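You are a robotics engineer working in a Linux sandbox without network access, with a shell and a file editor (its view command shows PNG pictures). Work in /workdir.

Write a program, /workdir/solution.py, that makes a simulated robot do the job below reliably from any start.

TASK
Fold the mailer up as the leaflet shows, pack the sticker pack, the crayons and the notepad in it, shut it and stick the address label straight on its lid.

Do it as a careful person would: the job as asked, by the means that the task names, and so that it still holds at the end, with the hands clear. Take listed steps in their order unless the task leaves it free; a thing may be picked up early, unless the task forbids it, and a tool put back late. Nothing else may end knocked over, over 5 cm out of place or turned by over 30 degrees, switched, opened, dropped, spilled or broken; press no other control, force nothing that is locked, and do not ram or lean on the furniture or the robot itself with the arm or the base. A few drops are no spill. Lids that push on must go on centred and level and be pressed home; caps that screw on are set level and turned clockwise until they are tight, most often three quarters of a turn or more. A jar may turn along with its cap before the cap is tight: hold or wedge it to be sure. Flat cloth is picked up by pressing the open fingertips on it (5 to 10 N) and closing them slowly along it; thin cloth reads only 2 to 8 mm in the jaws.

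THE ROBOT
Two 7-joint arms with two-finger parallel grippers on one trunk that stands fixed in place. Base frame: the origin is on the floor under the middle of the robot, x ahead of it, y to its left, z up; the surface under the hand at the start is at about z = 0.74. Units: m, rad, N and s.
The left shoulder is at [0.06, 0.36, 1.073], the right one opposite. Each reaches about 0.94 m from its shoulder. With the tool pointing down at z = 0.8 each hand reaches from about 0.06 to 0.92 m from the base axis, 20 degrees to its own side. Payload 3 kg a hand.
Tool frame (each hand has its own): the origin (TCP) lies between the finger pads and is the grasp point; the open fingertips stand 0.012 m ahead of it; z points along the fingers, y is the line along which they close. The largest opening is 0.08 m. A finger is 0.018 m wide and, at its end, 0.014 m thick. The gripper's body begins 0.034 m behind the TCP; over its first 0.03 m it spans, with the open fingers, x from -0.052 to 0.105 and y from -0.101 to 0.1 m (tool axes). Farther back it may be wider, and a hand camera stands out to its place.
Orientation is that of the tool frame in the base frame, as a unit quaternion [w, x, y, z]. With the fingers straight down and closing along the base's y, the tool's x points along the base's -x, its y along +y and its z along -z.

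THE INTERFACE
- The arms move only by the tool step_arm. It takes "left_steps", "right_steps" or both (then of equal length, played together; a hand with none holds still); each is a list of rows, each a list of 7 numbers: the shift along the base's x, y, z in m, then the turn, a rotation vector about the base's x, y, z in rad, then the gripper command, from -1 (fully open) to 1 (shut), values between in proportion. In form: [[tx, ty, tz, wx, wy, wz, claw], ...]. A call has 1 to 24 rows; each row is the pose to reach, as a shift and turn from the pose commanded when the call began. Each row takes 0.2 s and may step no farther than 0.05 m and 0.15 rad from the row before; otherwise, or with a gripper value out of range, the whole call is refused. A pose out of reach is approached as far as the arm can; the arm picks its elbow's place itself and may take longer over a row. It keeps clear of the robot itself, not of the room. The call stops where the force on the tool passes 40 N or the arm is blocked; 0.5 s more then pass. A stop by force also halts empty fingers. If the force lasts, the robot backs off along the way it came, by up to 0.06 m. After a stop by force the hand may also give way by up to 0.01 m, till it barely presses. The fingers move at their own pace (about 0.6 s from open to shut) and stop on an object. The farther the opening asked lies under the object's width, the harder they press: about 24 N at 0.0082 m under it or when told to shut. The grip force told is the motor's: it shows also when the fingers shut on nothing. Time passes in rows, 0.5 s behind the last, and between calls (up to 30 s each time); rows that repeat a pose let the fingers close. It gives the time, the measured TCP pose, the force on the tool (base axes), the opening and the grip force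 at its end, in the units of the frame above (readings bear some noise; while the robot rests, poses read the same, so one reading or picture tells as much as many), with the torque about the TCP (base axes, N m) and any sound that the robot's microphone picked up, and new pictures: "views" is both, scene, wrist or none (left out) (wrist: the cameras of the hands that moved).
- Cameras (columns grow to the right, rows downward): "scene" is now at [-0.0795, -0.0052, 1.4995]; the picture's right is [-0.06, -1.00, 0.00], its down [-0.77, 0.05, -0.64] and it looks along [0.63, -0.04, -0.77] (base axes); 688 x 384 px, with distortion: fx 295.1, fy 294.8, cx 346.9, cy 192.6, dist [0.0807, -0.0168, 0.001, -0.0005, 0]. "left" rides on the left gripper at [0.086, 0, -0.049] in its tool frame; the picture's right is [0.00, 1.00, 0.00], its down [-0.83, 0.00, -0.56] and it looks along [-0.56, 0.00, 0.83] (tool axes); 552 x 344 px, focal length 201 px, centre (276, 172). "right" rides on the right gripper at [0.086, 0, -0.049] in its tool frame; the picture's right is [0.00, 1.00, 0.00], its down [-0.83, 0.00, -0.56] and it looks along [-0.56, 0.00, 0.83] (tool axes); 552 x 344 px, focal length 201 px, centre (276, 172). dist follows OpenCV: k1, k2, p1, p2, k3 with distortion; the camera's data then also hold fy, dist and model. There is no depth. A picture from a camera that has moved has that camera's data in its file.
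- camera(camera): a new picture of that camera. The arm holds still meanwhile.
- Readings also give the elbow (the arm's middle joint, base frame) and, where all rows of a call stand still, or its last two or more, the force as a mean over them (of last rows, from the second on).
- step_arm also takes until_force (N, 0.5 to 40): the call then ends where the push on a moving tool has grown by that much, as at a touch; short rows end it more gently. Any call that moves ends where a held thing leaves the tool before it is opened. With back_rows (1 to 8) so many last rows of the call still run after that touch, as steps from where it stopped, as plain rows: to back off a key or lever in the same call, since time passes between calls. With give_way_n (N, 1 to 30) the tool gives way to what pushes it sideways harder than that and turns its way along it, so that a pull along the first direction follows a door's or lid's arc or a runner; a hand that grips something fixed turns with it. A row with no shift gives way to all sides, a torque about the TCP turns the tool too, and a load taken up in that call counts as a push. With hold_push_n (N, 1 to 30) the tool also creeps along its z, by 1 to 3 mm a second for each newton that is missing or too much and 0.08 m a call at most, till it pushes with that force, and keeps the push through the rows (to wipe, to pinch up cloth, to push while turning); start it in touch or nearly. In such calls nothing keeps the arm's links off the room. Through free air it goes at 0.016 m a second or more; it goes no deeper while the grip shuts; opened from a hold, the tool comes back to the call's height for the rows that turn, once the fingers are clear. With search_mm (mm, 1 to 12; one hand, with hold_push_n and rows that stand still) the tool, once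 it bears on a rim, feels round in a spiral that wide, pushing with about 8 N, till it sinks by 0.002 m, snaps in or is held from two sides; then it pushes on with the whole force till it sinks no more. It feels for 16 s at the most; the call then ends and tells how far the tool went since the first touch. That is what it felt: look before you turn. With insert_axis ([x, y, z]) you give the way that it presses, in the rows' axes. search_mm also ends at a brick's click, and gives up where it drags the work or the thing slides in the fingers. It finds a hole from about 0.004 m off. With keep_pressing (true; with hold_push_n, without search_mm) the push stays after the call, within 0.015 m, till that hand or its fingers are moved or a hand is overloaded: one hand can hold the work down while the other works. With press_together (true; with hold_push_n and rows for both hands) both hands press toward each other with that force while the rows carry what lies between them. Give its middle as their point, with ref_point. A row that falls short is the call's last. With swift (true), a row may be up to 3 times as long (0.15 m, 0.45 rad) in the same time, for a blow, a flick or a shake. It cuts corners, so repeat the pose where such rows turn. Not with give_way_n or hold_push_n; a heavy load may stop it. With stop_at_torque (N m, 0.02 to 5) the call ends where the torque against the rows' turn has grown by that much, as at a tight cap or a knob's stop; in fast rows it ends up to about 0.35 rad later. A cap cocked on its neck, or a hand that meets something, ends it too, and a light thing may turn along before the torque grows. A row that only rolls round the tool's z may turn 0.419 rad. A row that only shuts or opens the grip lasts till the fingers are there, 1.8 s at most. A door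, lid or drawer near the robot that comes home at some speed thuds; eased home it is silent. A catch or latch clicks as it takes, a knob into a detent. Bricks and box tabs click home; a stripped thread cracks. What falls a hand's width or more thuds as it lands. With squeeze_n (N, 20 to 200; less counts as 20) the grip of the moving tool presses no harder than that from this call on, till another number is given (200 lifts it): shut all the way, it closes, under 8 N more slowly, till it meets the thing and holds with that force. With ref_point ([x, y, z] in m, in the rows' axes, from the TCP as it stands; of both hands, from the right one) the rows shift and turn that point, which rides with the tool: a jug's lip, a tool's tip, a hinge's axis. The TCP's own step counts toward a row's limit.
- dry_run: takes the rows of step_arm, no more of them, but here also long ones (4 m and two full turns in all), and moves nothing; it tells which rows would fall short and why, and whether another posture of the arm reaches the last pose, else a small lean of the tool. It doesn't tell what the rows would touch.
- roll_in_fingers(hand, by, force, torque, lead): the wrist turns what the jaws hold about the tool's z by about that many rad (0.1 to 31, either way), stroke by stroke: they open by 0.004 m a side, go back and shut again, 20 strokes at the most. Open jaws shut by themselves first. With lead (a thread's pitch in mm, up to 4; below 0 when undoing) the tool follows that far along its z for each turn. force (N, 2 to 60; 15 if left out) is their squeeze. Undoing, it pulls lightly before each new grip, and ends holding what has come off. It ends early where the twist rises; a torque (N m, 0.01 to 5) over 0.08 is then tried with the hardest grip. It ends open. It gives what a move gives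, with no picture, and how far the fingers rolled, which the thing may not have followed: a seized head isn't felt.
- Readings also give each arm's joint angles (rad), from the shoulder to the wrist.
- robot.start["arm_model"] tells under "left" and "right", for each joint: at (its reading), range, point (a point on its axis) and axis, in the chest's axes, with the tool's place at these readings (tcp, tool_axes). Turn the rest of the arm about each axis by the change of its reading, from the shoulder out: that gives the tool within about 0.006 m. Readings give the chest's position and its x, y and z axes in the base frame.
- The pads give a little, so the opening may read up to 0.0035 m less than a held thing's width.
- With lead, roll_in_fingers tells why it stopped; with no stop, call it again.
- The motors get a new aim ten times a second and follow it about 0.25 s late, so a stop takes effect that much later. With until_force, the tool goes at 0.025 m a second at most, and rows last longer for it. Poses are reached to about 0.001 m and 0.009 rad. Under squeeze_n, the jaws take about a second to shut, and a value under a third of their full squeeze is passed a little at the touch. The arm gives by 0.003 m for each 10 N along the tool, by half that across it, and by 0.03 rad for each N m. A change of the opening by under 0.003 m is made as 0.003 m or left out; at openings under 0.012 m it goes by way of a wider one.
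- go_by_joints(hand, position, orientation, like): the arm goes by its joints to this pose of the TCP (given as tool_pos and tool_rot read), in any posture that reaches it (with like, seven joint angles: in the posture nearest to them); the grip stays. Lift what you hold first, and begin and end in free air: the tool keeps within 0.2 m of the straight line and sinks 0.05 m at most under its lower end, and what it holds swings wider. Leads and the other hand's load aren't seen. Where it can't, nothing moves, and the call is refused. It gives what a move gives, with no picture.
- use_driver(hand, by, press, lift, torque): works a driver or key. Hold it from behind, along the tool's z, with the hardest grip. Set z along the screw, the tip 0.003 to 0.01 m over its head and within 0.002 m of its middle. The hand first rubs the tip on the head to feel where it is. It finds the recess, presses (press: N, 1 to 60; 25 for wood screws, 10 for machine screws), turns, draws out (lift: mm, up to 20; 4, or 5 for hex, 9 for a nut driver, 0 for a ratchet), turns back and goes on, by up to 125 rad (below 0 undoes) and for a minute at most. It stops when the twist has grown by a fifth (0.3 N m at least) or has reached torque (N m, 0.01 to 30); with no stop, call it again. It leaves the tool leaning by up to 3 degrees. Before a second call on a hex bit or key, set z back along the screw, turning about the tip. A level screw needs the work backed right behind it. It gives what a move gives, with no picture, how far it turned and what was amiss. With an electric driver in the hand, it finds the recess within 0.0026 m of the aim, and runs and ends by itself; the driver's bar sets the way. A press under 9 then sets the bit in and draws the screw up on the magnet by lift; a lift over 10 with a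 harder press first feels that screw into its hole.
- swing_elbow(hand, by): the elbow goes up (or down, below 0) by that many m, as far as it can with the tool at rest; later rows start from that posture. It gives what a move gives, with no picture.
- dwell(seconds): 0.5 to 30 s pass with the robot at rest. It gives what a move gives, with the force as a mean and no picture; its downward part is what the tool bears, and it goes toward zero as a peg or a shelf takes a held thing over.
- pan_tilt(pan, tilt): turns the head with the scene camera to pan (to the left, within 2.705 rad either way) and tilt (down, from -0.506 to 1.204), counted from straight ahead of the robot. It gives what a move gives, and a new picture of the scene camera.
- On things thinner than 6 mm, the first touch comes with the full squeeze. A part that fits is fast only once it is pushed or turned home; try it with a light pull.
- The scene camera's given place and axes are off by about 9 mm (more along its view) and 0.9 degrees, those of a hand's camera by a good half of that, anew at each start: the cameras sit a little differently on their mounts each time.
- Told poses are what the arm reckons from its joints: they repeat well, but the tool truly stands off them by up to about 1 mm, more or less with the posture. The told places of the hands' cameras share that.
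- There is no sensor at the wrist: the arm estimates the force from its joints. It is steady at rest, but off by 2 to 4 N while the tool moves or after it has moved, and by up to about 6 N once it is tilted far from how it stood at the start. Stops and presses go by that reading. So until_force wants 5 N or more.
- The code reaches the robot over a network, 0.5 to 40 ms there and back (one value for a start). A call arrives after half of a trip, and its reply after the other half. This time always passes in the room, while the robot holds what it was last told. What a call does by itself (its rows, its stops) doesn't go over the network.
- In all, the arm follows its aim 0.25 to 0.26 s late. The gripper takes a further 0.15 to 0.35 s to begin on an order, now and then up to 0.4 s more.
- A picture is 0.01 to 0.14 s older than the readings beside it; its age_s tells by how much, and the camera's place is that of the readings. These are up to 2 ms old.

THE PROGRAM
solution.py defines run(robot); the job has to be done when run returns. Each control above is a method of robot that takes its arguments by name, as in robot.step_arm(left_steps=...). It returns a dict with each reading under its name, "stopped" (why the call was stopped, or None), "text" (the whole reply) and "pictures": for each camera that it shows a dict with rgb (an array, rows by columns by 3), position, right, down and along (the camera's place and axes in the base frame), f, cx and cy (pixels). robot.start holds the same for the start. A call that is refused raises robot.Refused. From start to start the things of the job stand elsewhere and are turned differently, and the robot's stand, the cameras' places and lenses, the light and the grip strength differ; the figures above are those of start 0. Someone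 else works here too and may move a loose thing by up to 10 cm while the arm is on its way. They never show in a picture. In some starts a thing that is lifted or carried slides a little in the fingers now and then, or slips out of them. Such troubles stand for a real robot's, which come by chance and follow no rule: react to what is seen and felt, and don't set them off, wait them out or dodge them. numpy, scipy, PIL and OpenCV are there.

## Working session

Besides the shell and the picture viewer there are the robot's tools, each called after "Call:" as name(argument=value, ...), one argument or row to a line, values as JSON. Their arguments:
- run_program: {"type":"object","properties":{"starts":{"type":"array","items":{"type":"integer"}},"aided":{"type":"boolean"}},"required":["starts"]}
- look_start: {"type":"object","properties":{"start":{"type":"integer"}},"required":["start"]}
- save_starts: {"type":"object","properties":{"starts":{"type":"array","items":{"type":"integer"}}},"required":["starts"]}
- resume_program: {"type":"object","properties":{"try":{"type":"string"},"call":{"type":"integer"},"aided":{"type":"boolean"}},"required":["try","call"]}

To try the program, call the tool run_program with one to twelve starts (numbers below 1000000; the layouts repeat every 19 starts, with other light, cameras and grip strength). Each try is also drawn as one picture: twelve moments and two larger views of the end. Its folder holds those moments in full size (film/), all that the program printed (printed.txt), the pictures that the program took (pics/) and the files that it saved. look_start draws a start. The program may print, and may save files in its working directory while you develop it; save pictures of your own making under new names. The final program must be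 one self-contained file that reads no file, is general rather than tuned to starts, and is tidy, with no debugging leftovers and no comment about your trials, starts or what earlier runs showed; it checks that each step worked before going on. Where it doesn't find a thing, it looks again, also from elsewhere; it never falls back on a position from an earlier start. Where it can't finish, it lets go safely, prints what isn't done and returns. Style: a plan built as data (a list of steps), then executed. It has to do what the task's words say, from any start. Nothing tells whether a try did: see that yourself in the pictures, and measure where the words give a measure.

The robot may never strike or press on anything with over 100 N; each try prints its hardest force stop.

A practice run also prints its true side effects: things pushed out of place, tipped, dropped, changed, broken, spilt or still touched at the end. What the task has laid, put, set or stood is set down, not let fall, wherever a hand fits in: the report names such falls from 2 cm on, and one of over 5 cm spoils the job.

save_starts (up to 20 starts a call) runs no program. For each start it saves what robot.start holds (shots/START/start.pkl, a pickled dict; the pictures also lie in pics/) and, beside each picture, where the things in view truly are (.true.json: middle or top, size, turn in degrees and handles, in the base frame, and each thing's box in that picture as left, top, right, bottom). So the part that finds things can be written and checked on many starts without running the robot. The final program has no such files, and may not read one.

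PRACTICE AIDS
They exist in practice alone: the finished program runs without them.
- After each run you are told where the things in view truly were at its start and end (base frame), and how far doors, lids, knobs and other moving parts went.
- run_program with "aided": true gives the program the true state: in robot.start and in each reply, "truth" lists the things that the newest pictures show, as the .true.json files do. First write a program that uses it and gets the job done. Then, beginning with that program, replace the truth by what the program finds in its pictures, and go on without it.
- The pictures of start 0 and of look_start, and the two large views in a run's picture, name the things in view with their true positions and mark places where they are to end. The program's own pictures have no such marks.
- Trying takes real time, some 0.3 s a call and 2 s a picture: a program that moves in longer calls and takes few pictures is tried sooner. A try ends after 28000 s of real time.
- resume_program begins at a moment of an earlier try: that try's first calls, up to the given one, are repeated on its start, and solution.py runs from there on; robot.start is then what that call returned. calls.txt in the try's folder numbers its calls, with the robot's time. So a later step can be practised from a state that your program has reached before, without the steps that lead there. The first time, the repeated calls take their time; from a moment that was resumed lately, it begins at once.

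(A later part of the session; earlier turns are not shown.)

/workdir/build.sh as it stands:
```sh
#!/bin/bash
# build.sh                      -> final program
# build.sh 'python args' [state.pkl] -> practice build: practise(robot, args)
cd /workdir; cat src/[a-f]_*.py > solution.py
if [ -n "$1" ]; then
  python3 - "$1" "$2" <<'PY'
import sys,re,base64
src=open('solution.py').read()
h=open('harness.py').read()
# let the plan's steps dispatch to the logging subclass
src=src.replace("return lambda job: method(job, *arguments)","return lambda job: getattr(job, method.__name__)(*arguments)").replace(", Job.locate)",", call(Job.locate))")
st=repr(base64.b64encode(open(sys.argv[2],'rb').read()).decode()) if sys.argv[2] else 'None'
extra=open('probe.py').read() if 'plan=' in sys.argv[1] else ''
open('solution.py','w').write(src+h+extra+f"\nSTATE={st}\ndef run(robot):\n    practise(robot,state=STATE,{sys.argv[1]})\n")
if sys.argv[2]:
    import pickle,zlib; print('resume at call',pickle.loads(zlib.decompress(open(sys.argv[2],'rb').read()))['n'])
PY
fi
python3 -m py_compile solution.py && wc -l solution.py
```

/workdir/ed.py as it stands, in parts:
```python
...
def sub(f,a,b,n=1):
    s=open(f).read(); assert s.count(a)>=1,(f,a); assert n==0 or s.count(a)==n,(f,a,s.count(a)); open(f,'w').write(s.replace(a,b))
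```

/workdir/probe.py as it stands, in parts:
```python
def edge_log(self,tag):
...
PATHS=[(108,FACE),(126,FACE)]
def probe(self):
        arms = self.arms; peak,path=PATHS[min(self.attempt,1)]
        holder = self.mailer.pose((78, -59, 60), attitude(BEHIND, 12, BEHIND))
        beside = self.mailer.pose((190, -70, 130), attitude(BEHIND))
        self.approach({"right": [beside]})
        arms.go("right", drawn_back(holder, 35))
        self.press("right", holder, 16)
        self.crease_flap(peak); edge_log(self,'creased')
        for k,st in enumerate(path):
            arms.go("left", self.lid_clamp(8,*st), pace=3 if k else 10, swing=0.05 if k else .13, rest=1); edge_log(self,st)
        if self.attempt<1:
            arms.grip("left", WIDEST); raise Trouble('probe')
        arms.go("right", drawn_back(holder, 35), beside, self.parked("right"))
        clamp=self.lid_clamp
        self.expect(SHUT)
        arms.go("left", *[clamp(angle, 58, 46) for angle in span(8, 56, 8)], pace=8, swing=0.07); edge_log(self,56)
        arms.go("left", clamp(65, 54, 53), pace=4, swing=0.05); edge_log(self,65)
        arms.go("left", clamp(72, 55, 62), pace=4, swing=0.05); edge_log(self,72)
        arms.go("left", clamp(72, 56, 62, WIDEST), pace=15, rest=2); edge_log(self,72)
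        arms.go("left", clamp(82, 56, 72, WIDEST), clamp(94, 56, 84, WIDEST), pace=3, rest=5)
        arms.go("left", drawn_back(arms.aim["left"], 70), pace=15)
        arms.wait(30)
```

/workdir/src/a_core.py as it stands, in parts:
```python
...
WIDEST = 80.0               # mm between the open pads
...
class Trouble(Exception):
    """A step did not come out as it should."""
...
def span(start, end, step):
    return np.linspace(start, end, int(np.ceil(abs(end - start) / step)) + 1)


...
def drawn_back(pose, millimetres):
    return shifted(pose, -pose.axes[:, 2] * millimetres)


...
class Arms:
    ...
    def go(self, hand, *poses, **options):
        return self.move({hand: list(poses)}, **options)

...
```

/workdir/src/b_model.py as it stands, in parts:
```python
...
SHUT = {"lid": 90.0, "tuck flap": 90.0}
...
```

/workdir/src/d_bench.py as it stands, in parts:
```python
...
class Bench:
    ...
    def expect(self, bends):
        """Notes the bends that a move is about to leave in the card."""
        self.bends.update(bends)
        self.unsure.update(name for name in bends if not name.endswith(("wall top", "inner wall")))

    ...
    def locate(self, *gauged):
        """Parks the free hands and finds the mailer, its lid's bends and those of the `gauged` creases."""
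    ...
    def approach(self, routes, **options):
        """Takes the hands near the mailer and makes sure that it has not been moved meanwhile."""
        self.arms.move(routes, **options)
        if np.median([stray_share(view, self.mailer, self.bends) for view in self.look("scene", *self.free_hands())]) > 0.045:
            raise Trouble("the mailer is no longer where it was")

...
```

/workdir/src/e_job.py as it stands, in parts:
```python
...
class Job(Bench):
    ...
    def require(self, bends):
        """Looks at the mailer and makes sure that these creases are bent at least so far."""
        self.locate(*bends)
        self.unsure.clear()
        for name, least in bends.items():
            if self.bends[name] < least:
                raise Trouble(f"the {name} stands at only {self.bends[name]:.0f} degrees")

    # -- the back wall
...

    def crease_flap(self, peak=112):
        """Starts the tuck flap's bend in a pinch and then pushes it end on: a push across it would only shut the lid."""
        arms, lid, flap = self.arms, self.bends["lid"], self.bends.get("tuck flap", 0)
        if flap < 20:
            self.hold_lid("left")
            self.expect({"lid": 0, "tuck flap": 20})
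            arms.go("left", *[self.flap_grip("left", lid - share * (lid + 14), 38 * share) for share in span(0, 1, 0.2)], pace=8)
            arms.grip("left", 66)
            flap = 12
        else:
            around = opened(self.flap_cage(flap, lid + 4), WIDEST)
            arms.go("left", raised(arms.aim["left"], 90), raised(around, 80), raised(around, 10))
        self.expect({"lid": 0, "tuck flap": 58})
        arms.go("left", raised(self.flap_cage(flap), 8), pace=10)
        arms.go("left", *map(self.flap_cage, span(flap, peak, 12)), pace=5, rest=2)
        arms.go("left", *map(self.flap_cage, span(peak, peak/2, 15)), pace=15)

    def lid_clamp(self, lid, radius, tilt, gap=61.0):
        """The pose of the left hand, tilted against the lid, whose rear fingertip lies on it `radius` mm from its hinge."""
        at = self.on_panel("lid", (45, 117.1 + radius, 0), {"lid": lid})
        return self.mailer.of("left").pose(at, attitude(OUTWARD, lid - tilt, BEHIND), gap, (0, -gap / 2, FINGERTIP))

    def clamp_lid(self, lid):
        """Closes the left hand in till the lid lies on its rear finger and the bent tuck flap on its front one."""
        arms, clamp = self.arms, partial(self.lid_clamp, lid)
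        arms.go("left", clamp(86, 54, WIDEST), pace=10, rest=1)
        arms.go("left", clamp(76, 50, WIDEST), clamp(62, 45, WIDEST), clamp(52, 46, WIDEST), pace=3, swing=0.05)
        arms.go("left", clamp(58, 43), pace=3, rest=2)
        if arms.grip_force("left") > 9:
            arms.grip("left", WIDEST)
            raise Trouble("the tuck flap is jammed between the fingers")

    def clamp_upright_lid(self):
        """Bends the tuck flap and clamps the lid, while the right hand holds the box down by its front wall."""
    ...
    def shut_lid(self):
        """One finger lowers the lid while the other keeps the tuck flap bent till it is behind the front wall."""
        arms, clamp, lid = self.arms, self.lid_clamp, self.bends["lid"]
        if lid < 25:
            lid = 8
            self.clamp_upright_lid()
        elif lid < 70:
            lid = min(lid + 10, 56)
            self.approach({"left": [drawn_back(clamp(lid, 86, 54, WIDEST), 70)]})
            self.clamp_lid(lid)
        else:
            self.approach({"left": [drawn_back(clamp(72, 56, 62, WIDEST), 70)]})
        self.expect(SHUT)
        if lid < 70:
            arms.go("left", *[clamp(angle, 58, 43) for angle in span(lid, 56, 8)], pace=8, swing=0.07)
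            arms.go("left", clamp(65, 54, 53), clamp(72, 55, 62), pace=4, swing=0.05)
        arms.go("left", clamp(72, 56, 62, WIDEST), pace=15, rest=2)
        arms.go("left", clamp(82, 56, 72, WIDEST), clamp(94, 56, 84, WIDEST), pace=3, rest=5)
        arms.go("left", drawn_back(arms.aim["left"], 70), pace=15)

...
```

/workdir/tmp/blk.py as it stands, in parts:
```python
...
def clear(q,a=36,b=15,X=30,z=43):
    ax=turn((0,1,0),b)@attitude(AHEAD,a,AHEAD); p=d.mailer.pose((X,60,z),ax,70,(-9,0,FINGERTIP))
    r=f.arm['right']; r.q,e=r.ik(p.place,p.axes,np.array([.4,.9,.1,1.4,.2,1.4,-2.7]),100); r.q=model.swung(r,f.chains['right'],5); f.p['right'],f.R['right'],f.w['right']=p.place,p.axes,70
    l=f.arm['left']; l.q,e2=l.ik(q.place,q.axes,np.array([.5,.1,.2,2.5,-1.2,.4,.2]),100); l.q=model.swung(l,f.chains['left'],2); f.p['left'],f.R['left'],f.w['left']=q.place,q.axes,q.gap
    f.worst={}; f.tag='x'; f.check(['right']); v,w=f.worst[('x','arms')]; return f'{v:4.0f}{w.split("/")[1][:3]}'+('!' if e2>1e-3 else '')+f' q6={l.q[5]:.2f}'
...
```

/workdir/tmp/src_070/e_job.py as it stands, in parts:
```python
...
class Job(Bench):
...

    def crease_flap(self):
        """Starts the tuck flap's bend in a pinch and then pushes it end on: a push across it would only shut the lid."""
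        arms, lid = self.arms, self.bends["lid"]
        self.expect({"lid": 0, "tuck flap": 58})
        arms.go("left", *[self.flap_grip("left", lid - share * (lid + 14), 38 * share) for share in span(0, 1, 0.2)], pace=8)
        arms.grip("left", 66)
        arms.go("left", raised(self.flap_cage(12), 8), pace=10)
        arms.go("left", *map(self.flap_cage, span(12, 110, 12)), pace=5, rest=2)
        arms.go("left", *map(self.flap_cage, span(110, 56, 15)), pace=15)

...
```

```bash
cd /workdir && cat src/a_core.py src/b_model.py
```

```text
"""Fold a mailer from its flat blank, pack it, shut it and label it."""
import re
from collections import namedtuple
from functools import partial

import cv2
import numpy as np
from scipy.ndimage import distance_transform_edt, grey_erosion, map_coordinates
from scipy.optimize import least_squares
from scipy.spatial.transform import Rotation

HANDS = ("left", "right")
OTHER = {"left": "right", "right": "left"}
SIDE = {"left": -1, "right": 1}
UP = np.array([0.0, 0.0, 1.0])
TABLE = 0.74                # m above the floor
FINGERTIP = 12.0            # mm ahead of the TCP
PALM = -34.0                # mm ahead of the TCP
WIDEST = 80.0               # mm between the open pads
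GIVE = 0.3                  # mm that an arm yields for each newton
TOUCH = 1.7                 # mm a row at which fingers come down on something hard
TWIST_FROM = {"left": -250.0, "right": -110.0}   # where each wrist's full turn begins, degrees
ELBOW_ROOM = {"left": 0.44, "right": 0.5}        # m that an elbow may stand out to its side
ELBOW_SWING = 15.0          # degrees that an elbow may swing in toward the other arm

Pose = namedtuple("Pose", "place axes gap")


class Trouble(Exception):
    """A step did not come out as it should."""


# ---------------------------------------------------------------- geometry

def turn(axis, degrees):
    return cv2.Rodrigues(np.asarray(axis, float) / np.linalg.norm(axis) * np.radians(degrees))[0]


def heading(degrees):
    return np.array([np.cos(np.radians(degrees)), np.sin(np.radians(degrees)), 0.0])


def span(start, end, step):
    return np.linspace(start, end, int(np.ceil(abs(end - start) / step)) + 1)


def wrap(degrees, period=360.0):
    return (degrees + period / 2) % period - period / 2


def angle_between(axes_a, axes_b):
    return np.linalg.norm(Rotation.from_matrix(axes_b @ axes_a.T).as_rotvec())


def attitude(camera, lean=0.0, toward=0.0):
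    """Tool axes: fingers down, camera to the given side, then the hand leant over by `lean`."""
    return turn(heading(toward + 90), lean) @ turn(UP, camera) @ np.diag([1.0, -1.0, -1.0])


def tilt_and_twist(hand, axes):
    """Splits tool axes into a lean and a twist that lies in this wrist's range."""
    normal = np.cross(-UP, axes[:, 2])
    size = np.linalg.norm(normal)
    tilt = normal / size * np.arctan2(size, -axes[2, 2]) if size > 1e-9 else np.zeros(3)
    camera = Rotation.from_rotvec(-tilt).apply(axes[:, 0])
    twist = np.degrees(np.arctan2(camera[1], camera[0])) - 180
    return tilt, (twist - TWIST_FROM[hand]) % 360 + TWIST_FROM[hand]


def between(hand, start, end, share):
    """The pose that share of the way from start to end, never through the wrist's dead angle."""
    (tilt_a, twist_a), (tilt_b, twist_b) = (tilt_and_twist(hand, p.axes) for p in (start, end))
    tilt = Rotation.from_rotvec(tilt_a + (tilt_b - tilt_a) * share).as_matrix()
    return Pose(start.place + (end.place - start.place) * share,
                tilt @ attitude(180 + twist_a + (twist_b - twist_a) * share),
                start.gap + (end.gap - start.gap) * share)


class Frame:
    """Millimetre coordinates on the table. With side -1, X is mirrored: one recipe serves both hands."""

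    def __init__(self, origin, yaw, side=1):
        self.origin, self.yaw, self.side = np.array(origin, float), float(yaw), side
        self.axes = turn(UP, yaw) @ np.diag([side, 1.0, 1.0])

    def of(self, hand):
        """The same frame with X running out to that hand's side."""
        return Frame(self.origin, self.yaw, SIDE[hand])

    def moved(self, dx, dy, degrees=0.0):
        """The frame shifted by so many mm along the base's x and y, and turned."""
        return Frame(self.origin + (dx / 1000, dy / 1000, 0), self.yaw + degrees, self.side)

    def sloped(self, degrees):
        """The frame with its Y running downhill by that much."""
        frame = Frame(self.origin, self.yaw, self.side)
        frame.axes = self.axes @ turn((1, 0, 0), -degrees)
        return frame

    def world(self, point):
        return self.origin + np.asarray(point, float) @ self.axes.T / 1000

    def local(self, point):
        return (np.asarray(point, float) - self.origin) @ self.axes * 1000

    def pose(self, at, axes, gap=0.0, point=(0.0, 0.0, FINGERTIP)):
        """The pose that brings `point` of the tool (mm, tool axes) to `at`."""
        place = self.world(np.asarray(at, float) - axes @ np.asarray(point, float))
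        return Pose(place, self.axes @ axes @ np.diag([1.0, self.side, 1.0]), float(gap))


def shifted(pose, millimetres):
    return pose._replace(place=pose.place + np.asarray(millimetres) / 1000)


def raised(pose, millimetres):
    return shifted(pose, UP * millimetres)


def drawn_back(pose, millimetres):
    return shifted(pose, -pose.axes[:, 2] * millimetres)


def opened(pose, gap):
    return pose._replace(gap=float(gap))


def leading_corner(axes, direction, gap=0.0):
    """The point of the fingertips (tool axes) that lies farthest in a direction."""
    along = np.asarray(direction, float) @ axes
    soft = np.clip(along[:2] / 0.25, -1, 1)
    return np.array([9.0 * soft[0], (14.0 + gap / 2) * soft[1], FINGERTIP])


# ---------------------------------------------------------------- arms

class Chain:
    """An arm's joints, for watching its posture."""

    def __init__(self, hand, model, chest):
        self.side = SIDE[hand]
        self.at, self.range, self.axes = (np.array(model[key]) for key in ("at", "range", "axis"))
        self.points = np.array([*model["point"], model["tcp"]]) + chest
        self.tool = Rotation.from_matrix(np.transpose(model["tool_axes"])).as_matrix()

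    def links(self, joints):
        """A point on each joint's axis and the TCP, the joints' axes, and the tool's axes."""
        points, axes, tool = self.points.copy(), self.axes.copy(), self.tool
        for k, change in enumerate(joints - self.at):
            rotation = turn(axes[k], np.degrees(change))
            points[k:], axes[k:] = (points[k:] - points[k]) @ rotation.T + points[k], axes[k:] @ rotation.T
            tool = rotation @ tool
        return points, axes, tool

    def swing(self, joints):
        """How many degrees the elbow stands outward of its highest place."""
        shoulder, elbow, wrist = self.links(joints)[0][[1, 3, 5]]
        outward = np.cross(wrist - shoulder, UP)
        upward = np.cross(outward, wrist - shoulder) / np.linalg.norm(wrist - shoulder)
        return np.degrees(np.arctan2(self.side * (elbow - shoulder) @ outward, (elbow - shoulder) @ upward))


class Arms:
    """Moves the hands through lists of poses and keeps the latest readings."""

    def __init__(self, robot):
        self.robot, self.reply = robot, robot.start
        self.aim = {hand: self.measured(hand) for hand in HANDS}
        self.clicks = 0
        self.chains = {hand: Chain(hand, robot.start["arm_model"][hand], robot.start["chest position"])
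                       for hand in HANDS}

    def measured(self, hand):
        axes = Rotation.from_quat(np.roll(self.reply[hand + "_tool_rot"], -1)).as_matrix()
        return Pose(np.array(self.reply[hand + "_tool_pos"]), axes, min(self.opening(hand), WIDEST))

    def opening(self, hand):
        return max(0.0, 1000 * self.reply[hand + "_opening"])

    def grip_force(self, hand):
        return self.reply[hand + "_grip_force"]

    def tip(self, hand):
        pose = self.measured(hand)
        return pose.place + pose.axes[:, 2] * FINGERTIP / 1000

    def wound_up(self, hand):
        """Whether the upper arm or the forearm is rolled far from its rest."""
        return np.abs(np.array(self.reply[hand + "_joint angles"])[[2, 4]]).max() > 0.35

    def _rows(self, routes, pace, swing):
        rows = {hand: [self.aim[hand]] for hand in routes}
        for leg in range(max(map(len, routes.values()))):
            ends = {hand: (rows[hand][-1], route[min(leg, len(route) - 1)]) for hand, route in routes.items()}
            count = 1
            for hand, (start, end) in ends.items():
                samples = [between(hand, start, end, share).axes for share in np.linspace(0, 1, 9)]
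                angle = 8 * max(angle_between(a, b) for a, b in zip(samples, samples[1:]))
                length = 1000 * np.linalg.norm(end.place - start.place)
                count = max(count, int(np.ceil(max(length / pace, angle / swing) - 1e-6)))
            for hand, (start, end) in ends.items():
                rows[hand] += [between(hand, start, end, (k + 1) / count) for k in range(count)]
        return {hand: poses[1:] for hand, poses in rows.items()}

    def move(self, routes, pace=40.0, swing=0.13, rest=0, may_stop=False, **options):
        """Plays each hand's list of poses, at most `pace` mm a row. Tells whether it ran to the end."""
        resting = {hand: [pose] for hand, pose in self.aim.items() if hand not in routes}
        rows = {hand: poses + poses[-1:] * rest for hand, poses in self._rows(routes, pace, swing).items()}
        while any(rows.values()):
            count = min(self._rows_in_call(hand, poses) for hand, poses in rows.items())
            stop = self._call({hand: poses[:count] for hand, poses in rows.items()}, **options)
            # Card that springs away from half-open fingers passes for a lost load.
            sprang = re.search(r"row (\d+).*left the tool", stop) if all(poses[count - 1].gap for poses in rows.values()) else None
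            if stop and not (sprang or may_stop):
                raise Trouble("a move was stopped: " + stop)
            if stop and resting:
                self._call(self._rows(resting, TOUCH, swing))     # a stop also takes the other hand's push away
            if stop and not sprang:
                return False
            if sprang:
                rows = self._rows({hand: poses[int(sprang[1]):] for hand, poses in rows.items()}, pace, swing)
            else:
                rows = {hand: poses[count:] for hand, poses in rows.items()}
            self._mind_elbows(routes)
        return True

    def _call(self, rows, **options):
        """Plays the rows in one call and tells why it stopped, if it did."""
        steps = {hand + "_steps": [self._step(hand, pose) for pose in poses] for hand, poses in rows.items()}
        self.reply = self.robot.step_arm(**steps, **options)
        self.clicks += self.reply["text"].partition("heard:")[2].partition("\n")[0].count("click")
        self.aim.update({hand: poses[-1] for hand, poses in rows.items()})
        short = any(np.linalg.norm(self.measured(hand).place - self.aim[hand].place) > 0.02 for hand in rows)
        stop = self.reply["stopped"] or "it fell short" * short
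        if stop:
            self.aim = {hand: opened(self.measured(hand), pose.gap) for hand, pose in self.aim.items()}
        return stop

    def _mind_elbows(self, hands):
        for hand in hands:
            strayed = self.chains[hand].swing(np.array(self.reply[hand + "_joint angles"])) < -ELBOW_SWING
            if strayed or abs(self.reply[hand + "_elbow"][1]) > ELBOW_ROOM[hand]:
                self.reply = self.robot.swing_elbow(hand=hand, by=0.1)

    def _rows_in_call(self, hand, poses):
        """An elbow wanders as the hand turns, so a call ends once the hand has turned some way."""
        turned = [angle_between(self.aim[hand].axes, pose.axes) for pose in poses[:24]]
        return next((k for k, angle in enumerate(turned) if angle > max(0.45, turned[0])), len(turned))

    def _step(self, hand, pose):
        aim = self.aim[hand]
        rotation = Rotation.from_matrix(pose.axes @ aim.axes.T).as_rotvec()
        return [float(v) for v in (*(pose.place - aim.place), *rotation, np.clip(1 - 2 * pose.gap / WIDEST, -1, 1))]

    def go(self, hand, *poses, **options):
        return self.move({hand: list(poses)}, **options)

    def grip(self, hand, gap, **options):
        """Opens or shuts the fingers where they stand and gives the opening that they reach."""
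        self.go(hand, opened(self.aim[hand], gap), rest=2, **options)
        return self.opening(hand)

    def take_posture(self, hand, joints, pose=None):
        """Goes by the joints to a pose, by default the present one, in the posture nearest to `joints`."""
        aim = self.aim[hand] = opened(pose or self.aim[hand], self.aim[hand].gap)
        orientation = np.roll(Rotation.from_matrix(aim.axes).as_quat(), 1)
        self.reply = self.robot.go_by_joints(hand=hand, position=aim.place.tolist(),
                                             orientation=orientation.tolist(), like=list(joints))

    def wait(self, seconds):
        while seconds > 0:
            self.reply = self.robot.dwell(seconds=float(np.clip(seconds, 0.5, 30)))
            seconds -= 30


# ---------------------------------------------------------------- the blank

CARD = 3.0
SPRUNG, LATCHED = (56, 48, 62), (90, 84, 96)     # a rolled side's three bends without and with its tabs in
SHUT = {"lid": 90.0, "tuck flap": 90.0}
Rim = namedtuple("Rim", "numbers points outward")


class Panel:
    """A convex piece of the blank. It hangs on its parent by a crease through `pivot` and points `outward`."""

    def __init__(self, parent, pivot, outward, outline):
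        self.parent, self.pivot, self.outward = parent, np.array(pivot, float), outward
        self.outline = cv2.convexHull(np.float32(outline))[:, 0].astype(float)
        self.sides = np.roll(self.outline, -1, axis=0) - self.outline
        normals = self.sides[:, ::-1] * (1, -1) / np.linalg.norm(self.sides, axis=1, keepdims=True)
        self.bounds = normals, (normals * self.outline).sum(1)


def _flap(parent, pivot, outward, half_outline):
    """A flap that is symmetric about its middle; the outline is given as (along the crease, outward)."""
    across, out = heading(outward - 90)[:2], heading(outward)[:2]
    return Panel(parent, pivot, outward, [pivot + s * a * across + b * out for a, b in half_outline for s in (1, -1)])


def _blank():
    """The panels in the blank's frame: X to the right, Y toward the lid, origin in the middle of the base."""
    panels = {
        "base": _flap(None, (0, 59.0), -90, [(98.3, 0), (98.3, 118)]),
        "front wall": _flap("base", (0, -59.0), -90, [(94.8, 0), (94.8, 58)]),
        "back wall": _flap("base", (0, 59.0), 90, [(94.8, 0), (94.8, 58.1)]),
        "lid": _flap("back wall", (0, 117.1), 90, [(88, 0), (88, 114.6)]),
        "tuck flap": _flap("lid", (0, 231.7), 90, [(83, 0), (83, 33), (77.5, 43.5), (70, 49), (61, 51.3)]),
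    }
    ear = np.array([(94.8, 61.7), (146, 61.7), (150, 66), (150, 99), (125.5, 112.7), (94.8, 115)])
    wing = np.array([(87, 117.5), (94, 119), (105.5, 126), (117.5, 137.5), (128.5, 153), (136, 167.5), (136, 207.5), (87, 225)])
    for hand, s in SIDE.items():
        out = 90 - 90 * s
        panels.update({
            hand + " front ear": Panel("front wall", (94.8 * s, -88), out, ear * (s, -1)),
            hand + " back ear": Panel("back wall", (94.8 * s, 88), out, ear * (s, 1)),
            hand + " lid wing": Panel("lid", (87.0 * s, 170), out, wing * (s, 1)),
            hand + " outer wall": _flap("base", (98.3 * s, 0), out, [(60, 0), (60, 58.1)]),
            hand + " wall top": _flap(hand + " outer wall", (156.4 * s, 0), out, [(56, 0), (56, 6.7)]),
            hand + " inner wall": _flap(hand + " wall top", (163.1 * s, 0), out, [(56, 0), (53.2, 55.6)]),
        })
    return panels


def _rim():
    """Points every few mm along the sides of all panels."""
    rows = [(number, corner + side * (k + 0.5) / count, normal)
            for number, panel in enumerate(PANELS.values())
            for corner, side, normal in zip(panel.outline, panel.sides, panel.bounds[0])
            for count in [int(np.linalg.norm(side) / 7)] for k in range(count)]
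    return Rim(*map(np.array, zip(*rows)))


PANELS = _blank()
RIM = _rim()
SPOTS = RIM.numbers[::4], np.column_stack([RIM.points - 5 * RIM.outward, np.full(len(RIM.points), CARD / 2)])[::4]


def lineage(name):
    """A panel and all those that it hangs on."""
    return [name] + lineage(PANELS[name].parent) if name else []


def side_bends(hand, state):
    return {f"{hand} {name}": angle for name, angle in zip(("outer wall", "wall top", "inner wall"), state)}


def possible_bends(name):
    """The ways in which a crease may stand; the three creases of a side go together, and so do lid and tuck flap."""
    if name == "tuck flap":
        return [{"lid": float(lid), name: flap} for lid in span(0, 72, 6) for flap in (0.0, 30.0, 55.0)] + [dict(SHUT)]
    if "outer wall" in name:
        return [side_bends(name.split()[0], state) for state in ((0, 0, 0), (20, 0, 0), (40, 0, 0), SPRUNG, LATCHED)]
    return [{name: float(angle)} for angle in span(0, {"base": 36, "lid": 90}.get(name, 102), 6)]


def fold(angles):
    """For each panel the rotation and shift that take its flat coordinates to the folded ones.

    The base's own angle is how far the mailer has rocked back over its rear crease.
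    """
    placed = {}
    for name, panel in PANELS.items():
        pivot = np.array([*panel.pivot, CARD / 2])
        own = turn(heading(panel.outward - 90), angles.get(name, 0.0))
        axes, shift = placed.get(panel.parent, (np.eye(3), np.zeros(3)))
        placed[name] = (axes @ own, shift + axes @ (pivot - own @ pivot))
    return placed
```

```bash
cd /workdir && cat src/d_bench.py
```

```text
# ---------------------------------------------------------------- looking about and moving the mailer

INWARD, AHEAD, OUTWARD, BEHIND = 180.0, 90.0, 0.0, 270.0     # bearings in a hand's own frame
CAMERAS = ("scene", *HANDS)
ELBOWS_UP = (0.08, -0.32, 0.0, 2.79, 0.0, 0.67, 0.08)
HOLD_POSTURE = (0.8, 0.2, -0.1, 2.7, 1.0, 0.5, -1.9)
LOOKOUTS = ((0.40, 0.34), (0.52, 0.42), (0.42, 0.47), (0.60, 0.33))     # x and sideways distance, m
TRAY_FLOOR = TABLE + 0.004
FEEDER_TOP = TABLE + 0.075
OVERHANG = 29.0             # mm of the front wall that stick out over the table's edge
GOOD_FIT = 0.62             # share of the mailer's outline that has to match the views

# The room that a step needs round the mailer, as (X from, X to, Y from, Y to, what it passes above), in mm.
# X runs out to the side of the hand that does the step.
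BOX = [(-102, 102, -62, 62, LOW), (-140, 140, 40, 110, OVER_TRAY), (-90, 90, 110, 135, OVER_FEEDER)]
FLAPS = [(-222, 222, -60, 60, LOW), (-150, 150, -115, 115, LOW)]
SLIDE_ROOM = [(190, 260, 0, 55, OVER_TRAY), (100, 170, 100, 140, OVER_TRAY)]
BLANK = FLAPS + [(-136, 136, 140, 210, LOW), (-83, 83, 210, 283, LOW)]


class Bench:
    """What is known of the table and of the mailer on it, and the ways to shift the mailer."""

    def __init__(self, robot):
        self.robot, self.arms = robot, Arms(robot)
        self.mounts = {camera: np.zeros(6) for camera in CAMERAS}
        self.gains = {}
        self.mailer = Frame((0.5, 0.0, TABLE), -90)     # the frame of the mailer's base
        self.bends = {}                                 # degrees that each crease is bent
        self.unsure = set()                             # creases that were bent since the last check
        self.edge = self.room = self.label = None
        self.items = {}
        self.holder, self.lean = None, 0.0              # the hand that pinches the front wall
        self.loads = {}                                 # for each hand, what it carries and the pose where it took that
        self.attempt = 0

    # -- looking

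    def look(self, *cameras):
        views = []
        for camera in cameras:
            picture = self.robot.camera(camera=camera)["pictures"][camera]
            if camera not in self.gains:
                self.gains[camera] = white_balance(picture)
            views.append(View(camera, picture, self.mounts[camera], self.gains[camera]))
        return views

    def expect(self, bends):
        """Notes the bends that a move is about to leave in the card."""
        self.bends.update(bends)
        self.unsure.update(name for name in bends if not name.endswith(("wall top", "inner wall")))

    def forget_lost_items(self):
        """The label is too thin to be felt between the fingers, but an item that is gone shows in the opening."""
        self.loads = {hand: (name, pose) for hand, (name, pose) in self.loads.items()
                      if name not in ITEMS or self.arms.opening(hand) > ITEMS[name].size[0] - 6}

    def free_hands(self):
        return [hand for hand in HANDS if hand != self.holder]

    def parked(self, hand, mailer=None, shift=0.0):
        """A pose clear of the mailer from which the hand's camera sees it."""
        x, y, _ = (mailer or self.mailer).origin
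        y = min(y - 0.33, -0.3) if hand == "right" else np.clip(y + 0.33, 0.27, 0.43)
        frame = Frame((np.clip(x - 0.05, 0.42, 0.48), y, TABLE), -90, SIDE[hand])
        return frame.pose((0, -shift, 200 + shift), attitude(-50), self.arms.aim[hand].gap if hand in self.loads else WIDEST)

    def aside(self, hand, pose, outward, up=0.0):
        return shifted(pose, self.mailer.of(hand).axes @ (outward, 0, up))

    def park(self, shift=0.0):
        self.retire({hand: self.parked(hand, shift=shift) for hand in self.free_hands()})

    def retire(self, poses):
        """Takes hands that are clear of everything to these poses, with the elbows up and the wrists unwound."""
        arms = self.arms
        away = [hand for hand, pose in poses.items() if np.linalg.norm(arms.aim[hand].place - pose.place) > 0.06]
        for hand in list(filter(arms.wound_up, away)):
            arms.take_posture(hand, ELBOWS_UP, shifted(poses[hand], (0, -50 * SIDE[hand], 50)))
            away.remove(hand)
        arms.move({hand: [pose] for hand, pose in poses.items()}, rest=1)
        for hand in filter(arms.wound_up, away):
            arms.take_posture(hand, ELBOWS_UP)

    def lookout(self, hand, number):
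        x, aside = LOOKOUTS[number % len(LOOKOUTS)]
        aside = max(aside, 0.3 - SIDE[hand] * self.mailer.origin[1] * bool(self.bends))
        return Frame((x, 0, TABLE), -90, SIDE[hand]).pose((1000 * aside, 0, 240), attitude(BEHIND), WIDEST)

    def seek(self, hand, what, find, views=()):
        """Finds a thing in the views at hand, else in new ones from other places."""
        for number in range(len(LOOKOUTS) + 1):
            if number:
                self.arms.go(hand, self.lookout(hand, number - 1), rest=1)
                views = self.look(hand, "scene")
            found = next(filter(None, map(find, views)), None)
            if found:
                return found
        raise Trouble(f"the {what} is nowhere to be seen")

    def seek_item(self, name, views=()):
        self.items[name] = self.seek("left", name, lambda view: find_item(view, ITEMS[name], TRAY_FLOOR, 5.0), views)

    def seek_label(self, views=()):
        plane = Frame((0.58, -0.38, FEEDER_TOP), -90)
        x, y, angle = self.seek("right", "label", lambda view: find_label(view, plane, 300, 135), views)
        self.label = Frame(plane.world((x, y, 0)), plane.yaw + angle)

    def survey(self):
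        """Finds everything on the table. Seen from three sides, the flat blank also shows how the cameras sit."""
        arms = self.arms
        self.retire({hand: self.lookout(hand, self.attempt) for hand in HANDS})
        self.robot.pan_tilt(pan=0.0, tilt=0.92)
        views = self.look(*CAMERAS)
        guesses = [search_mailer(views, Frame((0.5, 0.0, TABLE), yaw), {}, 240, 30) for yaw in range(0, 360, 60)]
        fits = [fit_mailer(views, guess, {}, mounts=self.mounts, reaches=(14, 10, 6, 3)) for guess in guesses]
        self.mailer = max(fits, key=lambda fit: fit[2])[0]
        square = Frame(self.mailer.origin, -90)
        for at, camera in (((140, -70, 240), -60), ((140, 30, 180), 10)):
            arms.move({hand: [square.of(hand).pose(at, attitude(camera), WIDEST)] for hand in HANDS}, rest=2)
            views += self.look(*HANDS)
        self.mailer, _, share = fit_mailer(views, self.mailer, {}, mounts=self.mounts, reaches=(14, 10, 6, 3, 2, 2))
        self.edge = find_table_edge(views, self.mailer.origin[1])
        if share < 0.8 or self.edge is None:
            raise Trouble("the blank and the table's edge are not clearly seen")
        for name in ITEMS:
            self.seek_item(name, [view for view in views if view.camera == "left"])
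        self.seek_label([view for view in views if view.camera == "right"])
        self.room = Room(views, self.edge, np.mean([item.origin for item in self.items.values()], axis=0), self.label.origin)

    def locate(self, *gauged):
        """Parks the free hands and finds the mailer, its lid's bends and those of the `gauged` creases."""
        close_up = []
        if "tuck flap" in gauged:       # from afar a half-open lid is seen edge on
            self.arms.go("left", self.mailer.of("left").pose((150, -10, 230), attitude(OUTWARD, 20, OUTWARD), WIDEST), rest=1)
            close_up = self.look("left")
        for shift in (0, 50, 100):
            self.park(shift)
            views = close_up + self.look("scene", *self.free_hands())
            for reach in (0, 140):
                frame = search_mailer(views, self.mailer, self.bends, reach, 40) if reach else self.mailer
                frame, bends, share = self._match(views, frame, gauged)
                if share > GOOD_FIT:
                    self.mailer, self.bends = frame, bends
                    return
        raise Trouble("the mailer is not clearly seen")

    def may_rock(self):
        """While the back wall is low, a raised front wall lets the mailer rest on its base or on its lid."""
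        return bool("front wall" in self.bends and self.bends["back wall"] < 45)

    def _match(self, views, frame, gauged):
        bends = dict(self.bends)
        gauged = ["base"] * self.may_rock() + [name for name in PANELS if name in gauged and name != "base"]
        loose = sorted({*gauged, "back wall", "lid"}) if bends else []
        for _ in range(2):
            for name in gauged:
                bends.update(gauge_bend(views, frame, bends, name))
            before = frame
            frame, bends, share = fit_mailer(views, frame, bends, loose)
            if share > GOOD_FIT and np.linalg.norm(before.local(frame.origin)) < 4:
                break
        return frame, bends, share

    def approach(self, routes, **options):
        """Takes the hands near the mailer and makes sure that it has not been moved meanwhile."""
        self.arms.move(routes, **options)
        if np.median([stray_share(view, self.mailer, self.bends) for view in self.look("scene", *self.free_hands())]) > 0.045:
            raise Trouble("the mailer is no longer where it was")

    # -- choosing where the mailer is to stand

    @staticmethod
    def spots(places, hand, points):
        """For each place (x, y, yaw) of the mailer, where points (X, Y) of a hand's frame lie on the table."""
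        spots = np.array([SIDE[hand] * x + 1j * y for x, y in points]) / 1000
        spots = places[:, :1] + 1j * places[:, 1:2] + np.exp(1j * np.radians(places[:, 2:])) * spots
        return np.stack([spots.real, spots.imag], -1)

    def place(self):
        return np.array([[*self.mailer.origin[:2], self.mailer.yaw]])

    def clearance(self, places, needs, hand="right"):
        """For each place of the mailer, the mm that are left round the room it needs."""
        gaps = [np.full(len(places), np.inf)]
        for x0, x1, y0, y1, level in needs:
            border = [(x, y) for x in span(x0, x1, 20) for y in span(y0, y1, 20) if x in (x0, x1) or y in (y0, y1)]
            gaps.append(self.room.gap(self.spots(places, hand, border), level).min(1))
        return np.min(gaps, axis=0)

    def from_shoulder(self, places, hand, point):
        """For each place of the mailer, the mm from a hand's shoulder to a point (X, Y) of its frame."""
        return 1000 * np.linalg.norm(self.spots(places, hand, [point])[:, 0] - self.arms.chains[hand].points[1, :2], axis=1)

    def cramp(self, places, hand):
        """For each place of the mailer, the mm by which that hand's wrist would come too near its shoulder."""
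        return np.maximum(320 - self.from_shoulder(places, hand, (190, -110)), 280 - self.from_shoulder(places, hand, (300, 0))).clip(0)

    def drawback(self, places, liked, needs, hand="right"):
        """For each place of the mailer, how much speaks against it: its distance from the `liked` one and any lack of room."""
        return (((places - liked) / (0.018, 0.036, 5.0)) ** 2).sum(1) - 4 * np.minimum(self.clearance(places, needs, hand), 22)

    def way_to_work(self, needs, hand, body, hands=HANDS, crowding=lambda places: 0):
        """The frames through which the mailer gets to a place with room for a step, its `body` grazing nothing on the way."""
        grid = np.stack(np.meshgrid(span(max(0.36, self.edge + 0.075), 0.58, 0.01), span(-0.26, 0.16, 0.01), span(-115, -65, 5)), -1)
        places, shape = grid.reshape(-1, 3), grid.shape[:3]
        toll = np.maximum(12 - self.clearance(places, body, hand), 0) ** 2 / 20 + self.cramp(places, self.holder) ** 2 / 200
        strides = np.linalg.norm(np.mgrid[-1:2, -1:2, -1:2], axis=0) / 10
        cost = np.full(shape, np.inf)
        cost.flat[np.linalg.norm(wrap(places - self.place()) / (0.01, 0.01, 5), axis=1).argmin()] = 0
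        for _ in range(sum(shape)):
            cost = np.minimum(cost, grey_erosion(cost, structure=-strides, mode="nearest") + toll.reshape(shape))
        drawback = cost.ravel() + self.drawback(places, (0.47, 0.0, -90), body + needs, hand) + crowding(places)
        drawback += sum(self.cramp(places, each) ** 2 for each in hands) / 12
        drawback[SIDE[hand] * (places[:, 2] + 90) < -11] = np.inf       # that hand would have to lean on its shoulder
        cell, way, cost = np.array(np.unravel_index(drawback.argmin(), shape)), [], np.pad(cost, 1, constant_values=np.inf)
        while not way or cost[tuple(cell + 1)] > 0:
            x, y, yaw = grid[tuple(cell)]
            way.insert(0, Frame((x, y, TABLE), yaw))
            cell = cell - 1 + np.unravel_index((cost[tuple(slice(k, k + 3) for k in cell)] + np.where(strides, strides, np.inf)).argmin(), (3, 3, 3))
        return way

    def best_place(self, xs, ys, yaw, liked, needs, body=(), crowding=lambda places: 0):
        """The frame near `liked` that has room for a step, and for the blank's `body` on the straight way there."""
        places = np.stack(np.meshgrid(xs, ys, yaw), -1).reshape(-1, 3)
        here = np.array([*self.mailer.origin[:2], yaw + wrap(self.mailer.yaw - yaw)])
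        on_way = np.min([self.clearance(here + (places - here) * share, body) for share in (0.25, 0.5, 0.75)], axis=0)
        x, y, _ = places[np.argmin(self.drawback(places, (*liked, yaw), [*body, *needs]) - 4 * np.minimum(on_way, 8) + crowding(places))]
        return Frame((x, y, TABLE), yaw)

    # -- sliding the flat blank

    def bring_to_edge(self, needs, crowding):
        """Slides the blank till its front wall sticks out squarely over the table's edge."""
        x, ys = self.edge + (117 - OVERHANG) / 1000, span(-0.26, 0.16, 0.01)
        goal = self.best_place([x], ys, -90, (x, -0.04), needs, crowding=crowding)
        for _ in range(12):
            across, ahead, _ = goal.local(self.mailer.origin)
            angle = wrap(goal.yaw - self.mailer.yaw)
            if abs(across) < 14 and abs(ahead) < 4 and abs(angle) < 3:
                return
            stop = goal
            if abs(angle) > 45:
                yaw = self.mailer.yaw + angle / np.ceil(abs(angle) / 45)
                stop = self.best_place(span(x - 0.02, x + 0.15, 0.01), ys, yaw, goal.origin[:2], [], BLANK)
            self.slide(stop)
            self.locate()
        raise Trouble("the blank does not follow the fingers")

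    def slide(self, goal):
        """One stroke of both hands, pressed on the blank. It is longer by what the arms give and the fingers slip."""
        arms, start = self.arms, self.mailer
        angle, shift = wrap(goal.yaw - start.yaw), goal.origin - start.origin
        angle = 1.35 * angle + np.clip(angle, -1, 1)
        shift *= 1.08 + 0.004 / max(np.linalg.norm(shift), 0.004)
        askew = wrap(start.yaw + angle / 2 + 90)
        askew -= np.clip(askew, *np.clip(30 - abs(angle) / 2, 0, 20) * np.array([-1, 1]))
        places = self.place() + np.outer((0, 0.5, 1), (*shift[:2], angle)) - (0, 0, askew)
        apart = {"left": 130, "right": 120 if self.clearance(places, SLIDE_ROOM).min() > 8 else 62}
        def fingers(hand, share, height):
            blank = Frame(start.origin + shift * share, start.yaw + angle * share)
            frame = Frame(blank.world((0, 15, 0)), blank.yaw - askew, SIDE[hand])
            axes = attitude(OUTWARD, 15, 40 - SIDE[hand] * wrap(frame.yaw + 90))        # never leaning toward the shoulder
            return frame.pose((apart[hand], 0, height + np.abs(axes[2, :2]) @ (9, 14)), axes)
        self.approach({hand: [fingers(hand, 0, 120)] for hand in HANDS})
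        arms.move({hand: [fingers(hand, 0, 7)] for hand in HANDS})
        arms.move({hand: [fingers(hand, 0, -1)] for hand in HANDS}, pace=TOUCH)
        arms.move({hand: [fingers(hand, share, -1) for share in span(0, 1, 0.125)] for hand in HANDS}, pace=6, swing=0.05, may_stop=True)
        arms.move({hand: [raised(arms.aim[hand], 90)] for hand in HANDS})

    # -- holding the mailer by its front wall

    def wall_grip(self, hand, frame=None, lift=0.0, gap=0.0):
        """The pose of a hand that pinches the front wall, with the mailer standing at `frame`."""
        at = (80 - self.lean / 5, -59, 46 + lift + self.lean / 15)
        return (frame or self.mailer).of(hand).pose(at, attitude(OUTWARD, self.lean, OUTWARD), gap, (0, 0, 0))

    def take_hold(self, hand, lean):
        if (self.holder, self.lean) == (hand, lean):
            return
        arms = self.arms
        if self.holder:
            self.let_go()
            self.locate()
        self.lean = lean
        around = self.wall_grip(hand, gap=56)
        before = shifted(around, -18 * self.mailer.axes[:, 1])
        arms.go(hand, self.parked(hand, shift=50))
        arms.take_posture(hand, HOLD_POSTURE, raised(shifted(before, self.mailer.of(hand).axes @ (35, -25, 0)), 80))
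        self.approach({hand: [raised(before, 50)]})
        arms.go(hand, before, around, pace=25)
        self.holder = hand
        if not 1.0 < arms.grip(hand, 0) < 8.0:
            raise Trouble("the front wall is not between the fingers")
        self.bends["front wall"] = 90

    def carry(self, way):
        """Draws the mailer over the table through these frames and holds it down at the last."""
        hand, other, goal = self.holder, OTHER[self.holder], way[-1]
        if np.linalg.norm(self.mailer.local(goal.origin)) > 12 or abs(wrap(goal.yaw - self.mailer.yaw)) > 3:
            self.arms.move({hand: [self.wall_grip(hand, frame, 2) for frame in (self.mailer, *way)],
                            other: [self.parked(other, frame) for frame in (self.mailer, *way)]}, pace=14, swing=0.05)
            self.mailer = goal
        self.arms.go(hand, self.wall_grip(hand, lift=-3 - self.lean / 12), pace=2)
        if self.arms.opening(hand) < 1.0:
            raise Trouble("the front wall has slipped out of the fingers")
        self.locate()

    def let_go(self):
        hand, arms, ahead = self.holder, self.arms, self.mailer.axes[:, 1]
        self.holder = None
        arms.grip(hand, 56)
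        before = shifted(arms.aim[hand], -18 * ahead)
        arms.go(hand, before, raised(before, 55), raised(shifted(before, self.mailer.of(hand).axes @ (35, -25, 0)), 80))

    def press(self, hand, pose, newtons):
        """Sets the fingers down on the card at `pose` and leans on it."""
        self.arms.go(hand, raised(pose, 5))
        self.arms.go(hand, raised(pose, -GIVE * newtons), pace=TOUCH)
```

```bash
cd /workdir && cat runs/074*/log.txt | cut -c1-260; cat ed.py
```

```text
== 0 shut the lid (call 418, t=0)
   creased o65.8 g0 bw88 L-6 TF52 hinge 37,11 edge 76,45 th 48 M0,2,1
   (86, 56, 80) o79.9 g0 bw91 L8 TF51 hinge 25,15 edge 74,0 th 107 M0,2,2
   (78, 64, 80) o79.9 g0 bw91 L8 TF51 hinge 33,15 edge 80,-7 th 116 M0,2,2
   (66, 62, 80) o80.0 g1 bw91 L8 TF59 hinge 44,21 edge 87,-5 th 122 M0,2,1
   (62, 59, 78) o80.0 g0 bw91 L8 TF69 hinge 47,26 edge 87,-7 th 129 M0,2,1
   (58, 56, 76) o77.3 g1 bw91 L8 TF81 hinge 49,30 edge 83,-8 th 138 M0,2,1
   (58, 51, 68) o68.9 g1 bw91 L9 TF94 hinge 47,33 edge 74,-11 th 147 M0,2,1
   (58, 46, 61) o59.7 g1 bw91 L10 TF108 hinge 43,35 edge 63,-12 th 157 M0,2,1
  TROUBLE probe
  #474 t=641 at 0.470,-0.038,3 [0.95] L:3 TF:61 BW:90 || M[-0,2,1 y0.2 t0] cray[-41,-1,12 y-89 t0] LIWn=90 LLW=88 LOW=90 LWT=89 RFE=90 RIWn=90 RLW=88 ROW=90 RWT=89 note[38,0,28 y-89 t0] stic[38,1,11 y-89 t0]
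== 0 shut the lid (call 474, t=641, AGAIN)
   creased o65.5 g0 bw89 L-6 TF62 hinge 34,16 edge 77,45 th 56 M-0,2,1
   (86, 56, 80) o78.1 g0 bw92 L7 TF59 hinge 24,12 edge 71,-10 th 116 M-0,2,2
   (78, 64, 80) o78.1 g0 bw92 L7 TF59 hinge 33,13 edge 76,-16 th 124 M-0,2,2
   (66, 62, 80) o78.1 g1 bw92 L7 TF60 hinge 44,20 edge 86,-9 th 123 M-0,2,1
   (62, 59, 78) o78.1 g0 bw92 L7 TF70 hinge 47,23 edge 86,-10 th 130 M-0,2,1
   (58, 56, 76) o78.1 g0 bw92 L8 TF81 hinge 50,27 edge 85,-11 th 138 M-0,2,1
   (58, 51, 68) o68.5 g0 bw92 L8 TF95 hinge 47,31 edge 74,-13 th 148 M-0,2,1
   (58, 46, 61) o61.9 g1 bw92 L9 TF106 hinge 45,33 edge 67,-13 th 155 M-0,2,1
508 t=681  l -46,-17,97 F 1,-1,2 o61.8 g2 | r 327,-65,200 F 1,0,-2 o80.0 stopped in row 5 (left hand): the held thing left the tool; the commanded pose is now the  
   56 o61.1 g1 bw92 L49 TF117 hinge 42,45 edge 61,-3 th 158 M2,-5,1
   65 o61.1 g2 bw91 L57 TF119 hinge 46,45 edge 60,-5 th 164 M2,-5,1
   72 o61.6 g3 bw91 L65 TF116 hinge 53,37 edge 61,-14 th 171 M2,-5,1
   72 o79.8 g1 bw92 L66 TF103 hinge 59,34 edge 75,-15 th 162 M1,-7,1
  #527 t=726 at 0.461,-0.039,3 [0.93] TF:93 L:86 BW:90 || bw~89 cray[-41,2,12 y-89 t0] FW=89 LIWn=90 LLW=89 LOW=90 LWT=89 L=91 RIWn=90 RLW=89 ROW=90 RWT=89 note[39,2,28 y-89 t0]
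END call 527 t=726 []
A,B,C,D,E,F=('src/'+n for n in('a_core.py','b_model.py','c_eyes.py','d_bench.py','e_job.py','f_plan.py'))
def sub(f,a,b,n=1):
    s=open(f).read(); assert s.count(a)>=1,(f,a); assert n==0 or s.count(a)==n,(f,a,s.count(a)); open(f,'w').write(s.replace(a,b))
```

```bash
cd /workdir && cat > tmp/e1.py <<'EOF'
exec(open('ed.py').read())
sub(E,'''        self.locate(*bends)
        self.unsure.clear()
        for name, least in bends.items():
            if self.bends[name] < least:
                raise Trouble(f"the {name} stands at only {self.bends[name]:.0f} degrees")
''','''        self.locate(*bends)
        for name, least in bends.items():
            if self.bends[name] < least:
                raise Trouble(f"the {name} stands at only {self.bends[name]:.0f} degrees")
        self.unsure.clear()
''')
sub(E,'def crease_flap(self, peak=112):','def crease_flap(self):')
sub(E,'span(flap, peak, 12)','span(flap, 120, 12)')
sub(E,'span(peak, peak/2, 15)','span(120, 60, 15)')
sub(E,'def lid_clamp(self, lid, radius, tilt, gap=61.0):','def lid_clamp(self, lid, radius, tilt, gap):')
sub(E,'''        """Closes the left hand in till the lid lies on its rear finger and the bent tuck flap on its front one."""
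        arms, clamp = self.arms, partial(self.lid_clamp, lid)
        arms.go("left", clamp(86, 54, WIDEST), pace=10, rest=1)
        arms.go("left", clamp(76, 50, WIDEST), clamp(62, 45, WIDEST), clamp(52, 46, WIDEST), pace=3, swing=0.05)
        arms.go("left", clamp(58, 43), pace=3, rest=2)
''','''        """Closes the left hand in on the lid and the tuck flap. Only its tip may meet the flap, whose edge would stick on a pad."""
        arms, clamp = self.arms, partial(self.lid_clamp, lid)
        arms.go("left", clamp(86, 56, WIDEST), pace=10, rest=1)
        for station in (78, 64, WIDEST), (66, 62, WIDEST), (62, 59, 78), (58, 56, 76), (58, 51, 68), (58, 46, 61):
            arms.go("left", clamp(*station), pace=3, swing=0.05, rest=1)
''')
sub(E,'clamp(lid, 86, 54, WIDEST), 70)','clamp(lid, 86, 56, WIDEST), 70)')
sub(E,'[clamp(angle, 58, 43) for angle in span(lid, 56, 8)]','[clamp(angle, 58, 46, 61) for angle in span(lid, 56, 8)]')
sub(E,'clamp(65, 54, 53), clamp(72, 55, 62), pace','clamp(65, 54, 53, 61), clamp(72, 55, 62, 61), pace')
EOF
python3 tmp/e1.py
python3 - <<'EOF'
s=open('/workdir/probe.py').read()
s=s[:s.index('FACE=')]+'''
def probe(self):
        arms=self.arms; clamp=self.lid_clamp
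        if self.attempt==0:
            self.clamp_upright_lid(); edge_log(self,'clamped')
            self.expect(SHUT)
            arms.go("left", *[clamp(angle, 58, 46, 61) for angle in span(8, 40, 8)], pace=8, swing=0.07); edge_log(self,40)
            arms.go("left", clamp(40, 80, 60, 80),clamp(56, 80, 60, 80),clamp(72, 56, 62, 80), pace=4, swing=0.05); edge_log(self,72)
            arms.go("left", clamp(82, 56, 72, WIDEST), clamp(94, 56, 84, WIDEST), pace=3, rest=5); edge_log(self,94)
            arms.go("left", drawn_back(arms.aim["left"], 70), pace=15)
            return
        lid=self.bends["lid"]
        lid = min(lid + 10, 56)
        self.approach({"left": [drawn_back(clamp(lid, 86, 56, WIDEST), 70)]})
        arms.go("left", clamp(lid,86, 56, WIDEST), pace=10, rest=1); edge_log(self,'in')
        for station in (78, 64, WIDEST), (66, 62, WIDEST), (62, 59, 78), (58, 56, 76), (58, 51, 68), (58, 46, 61):
            arms.go("left", clamp(lid,*station), pace=3, swing=0.05, rest=1); edge_log(self,station)
        self.expect(SHUT)
        arms.go("left", *[clamp(angle, 58, 46, 61) for angle in span(lid, 56, 8)], pace=8, swing=0.07); edge_log(self,56)
        arms.go("left", clamp(65, 54, 53, 61), clamp(72, 55, 62, 61), pace=4, swing=0.05); edge_log(self,72)
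        arms.go("left", clamp(72, 56, 62, WIDEST), pace=15, rest=2)
        arms.go("left", clamp(82, 56, 72, WIDEST), clamp(94, 56, 84, WIDEST), pace=3, rest=5)
        arms.go("left", drawn_back(arms.aim["left"], 70), pace=15)
'''
open('/workdir/probe.py','w').write(s)
EOF
./build.sh "tries=2,soft=False,plan=[PLAN[15]._replace(action=probe)]" runs/070_start52/state15.pkl
```

```text
resume at call 418
1743 solution.py
```

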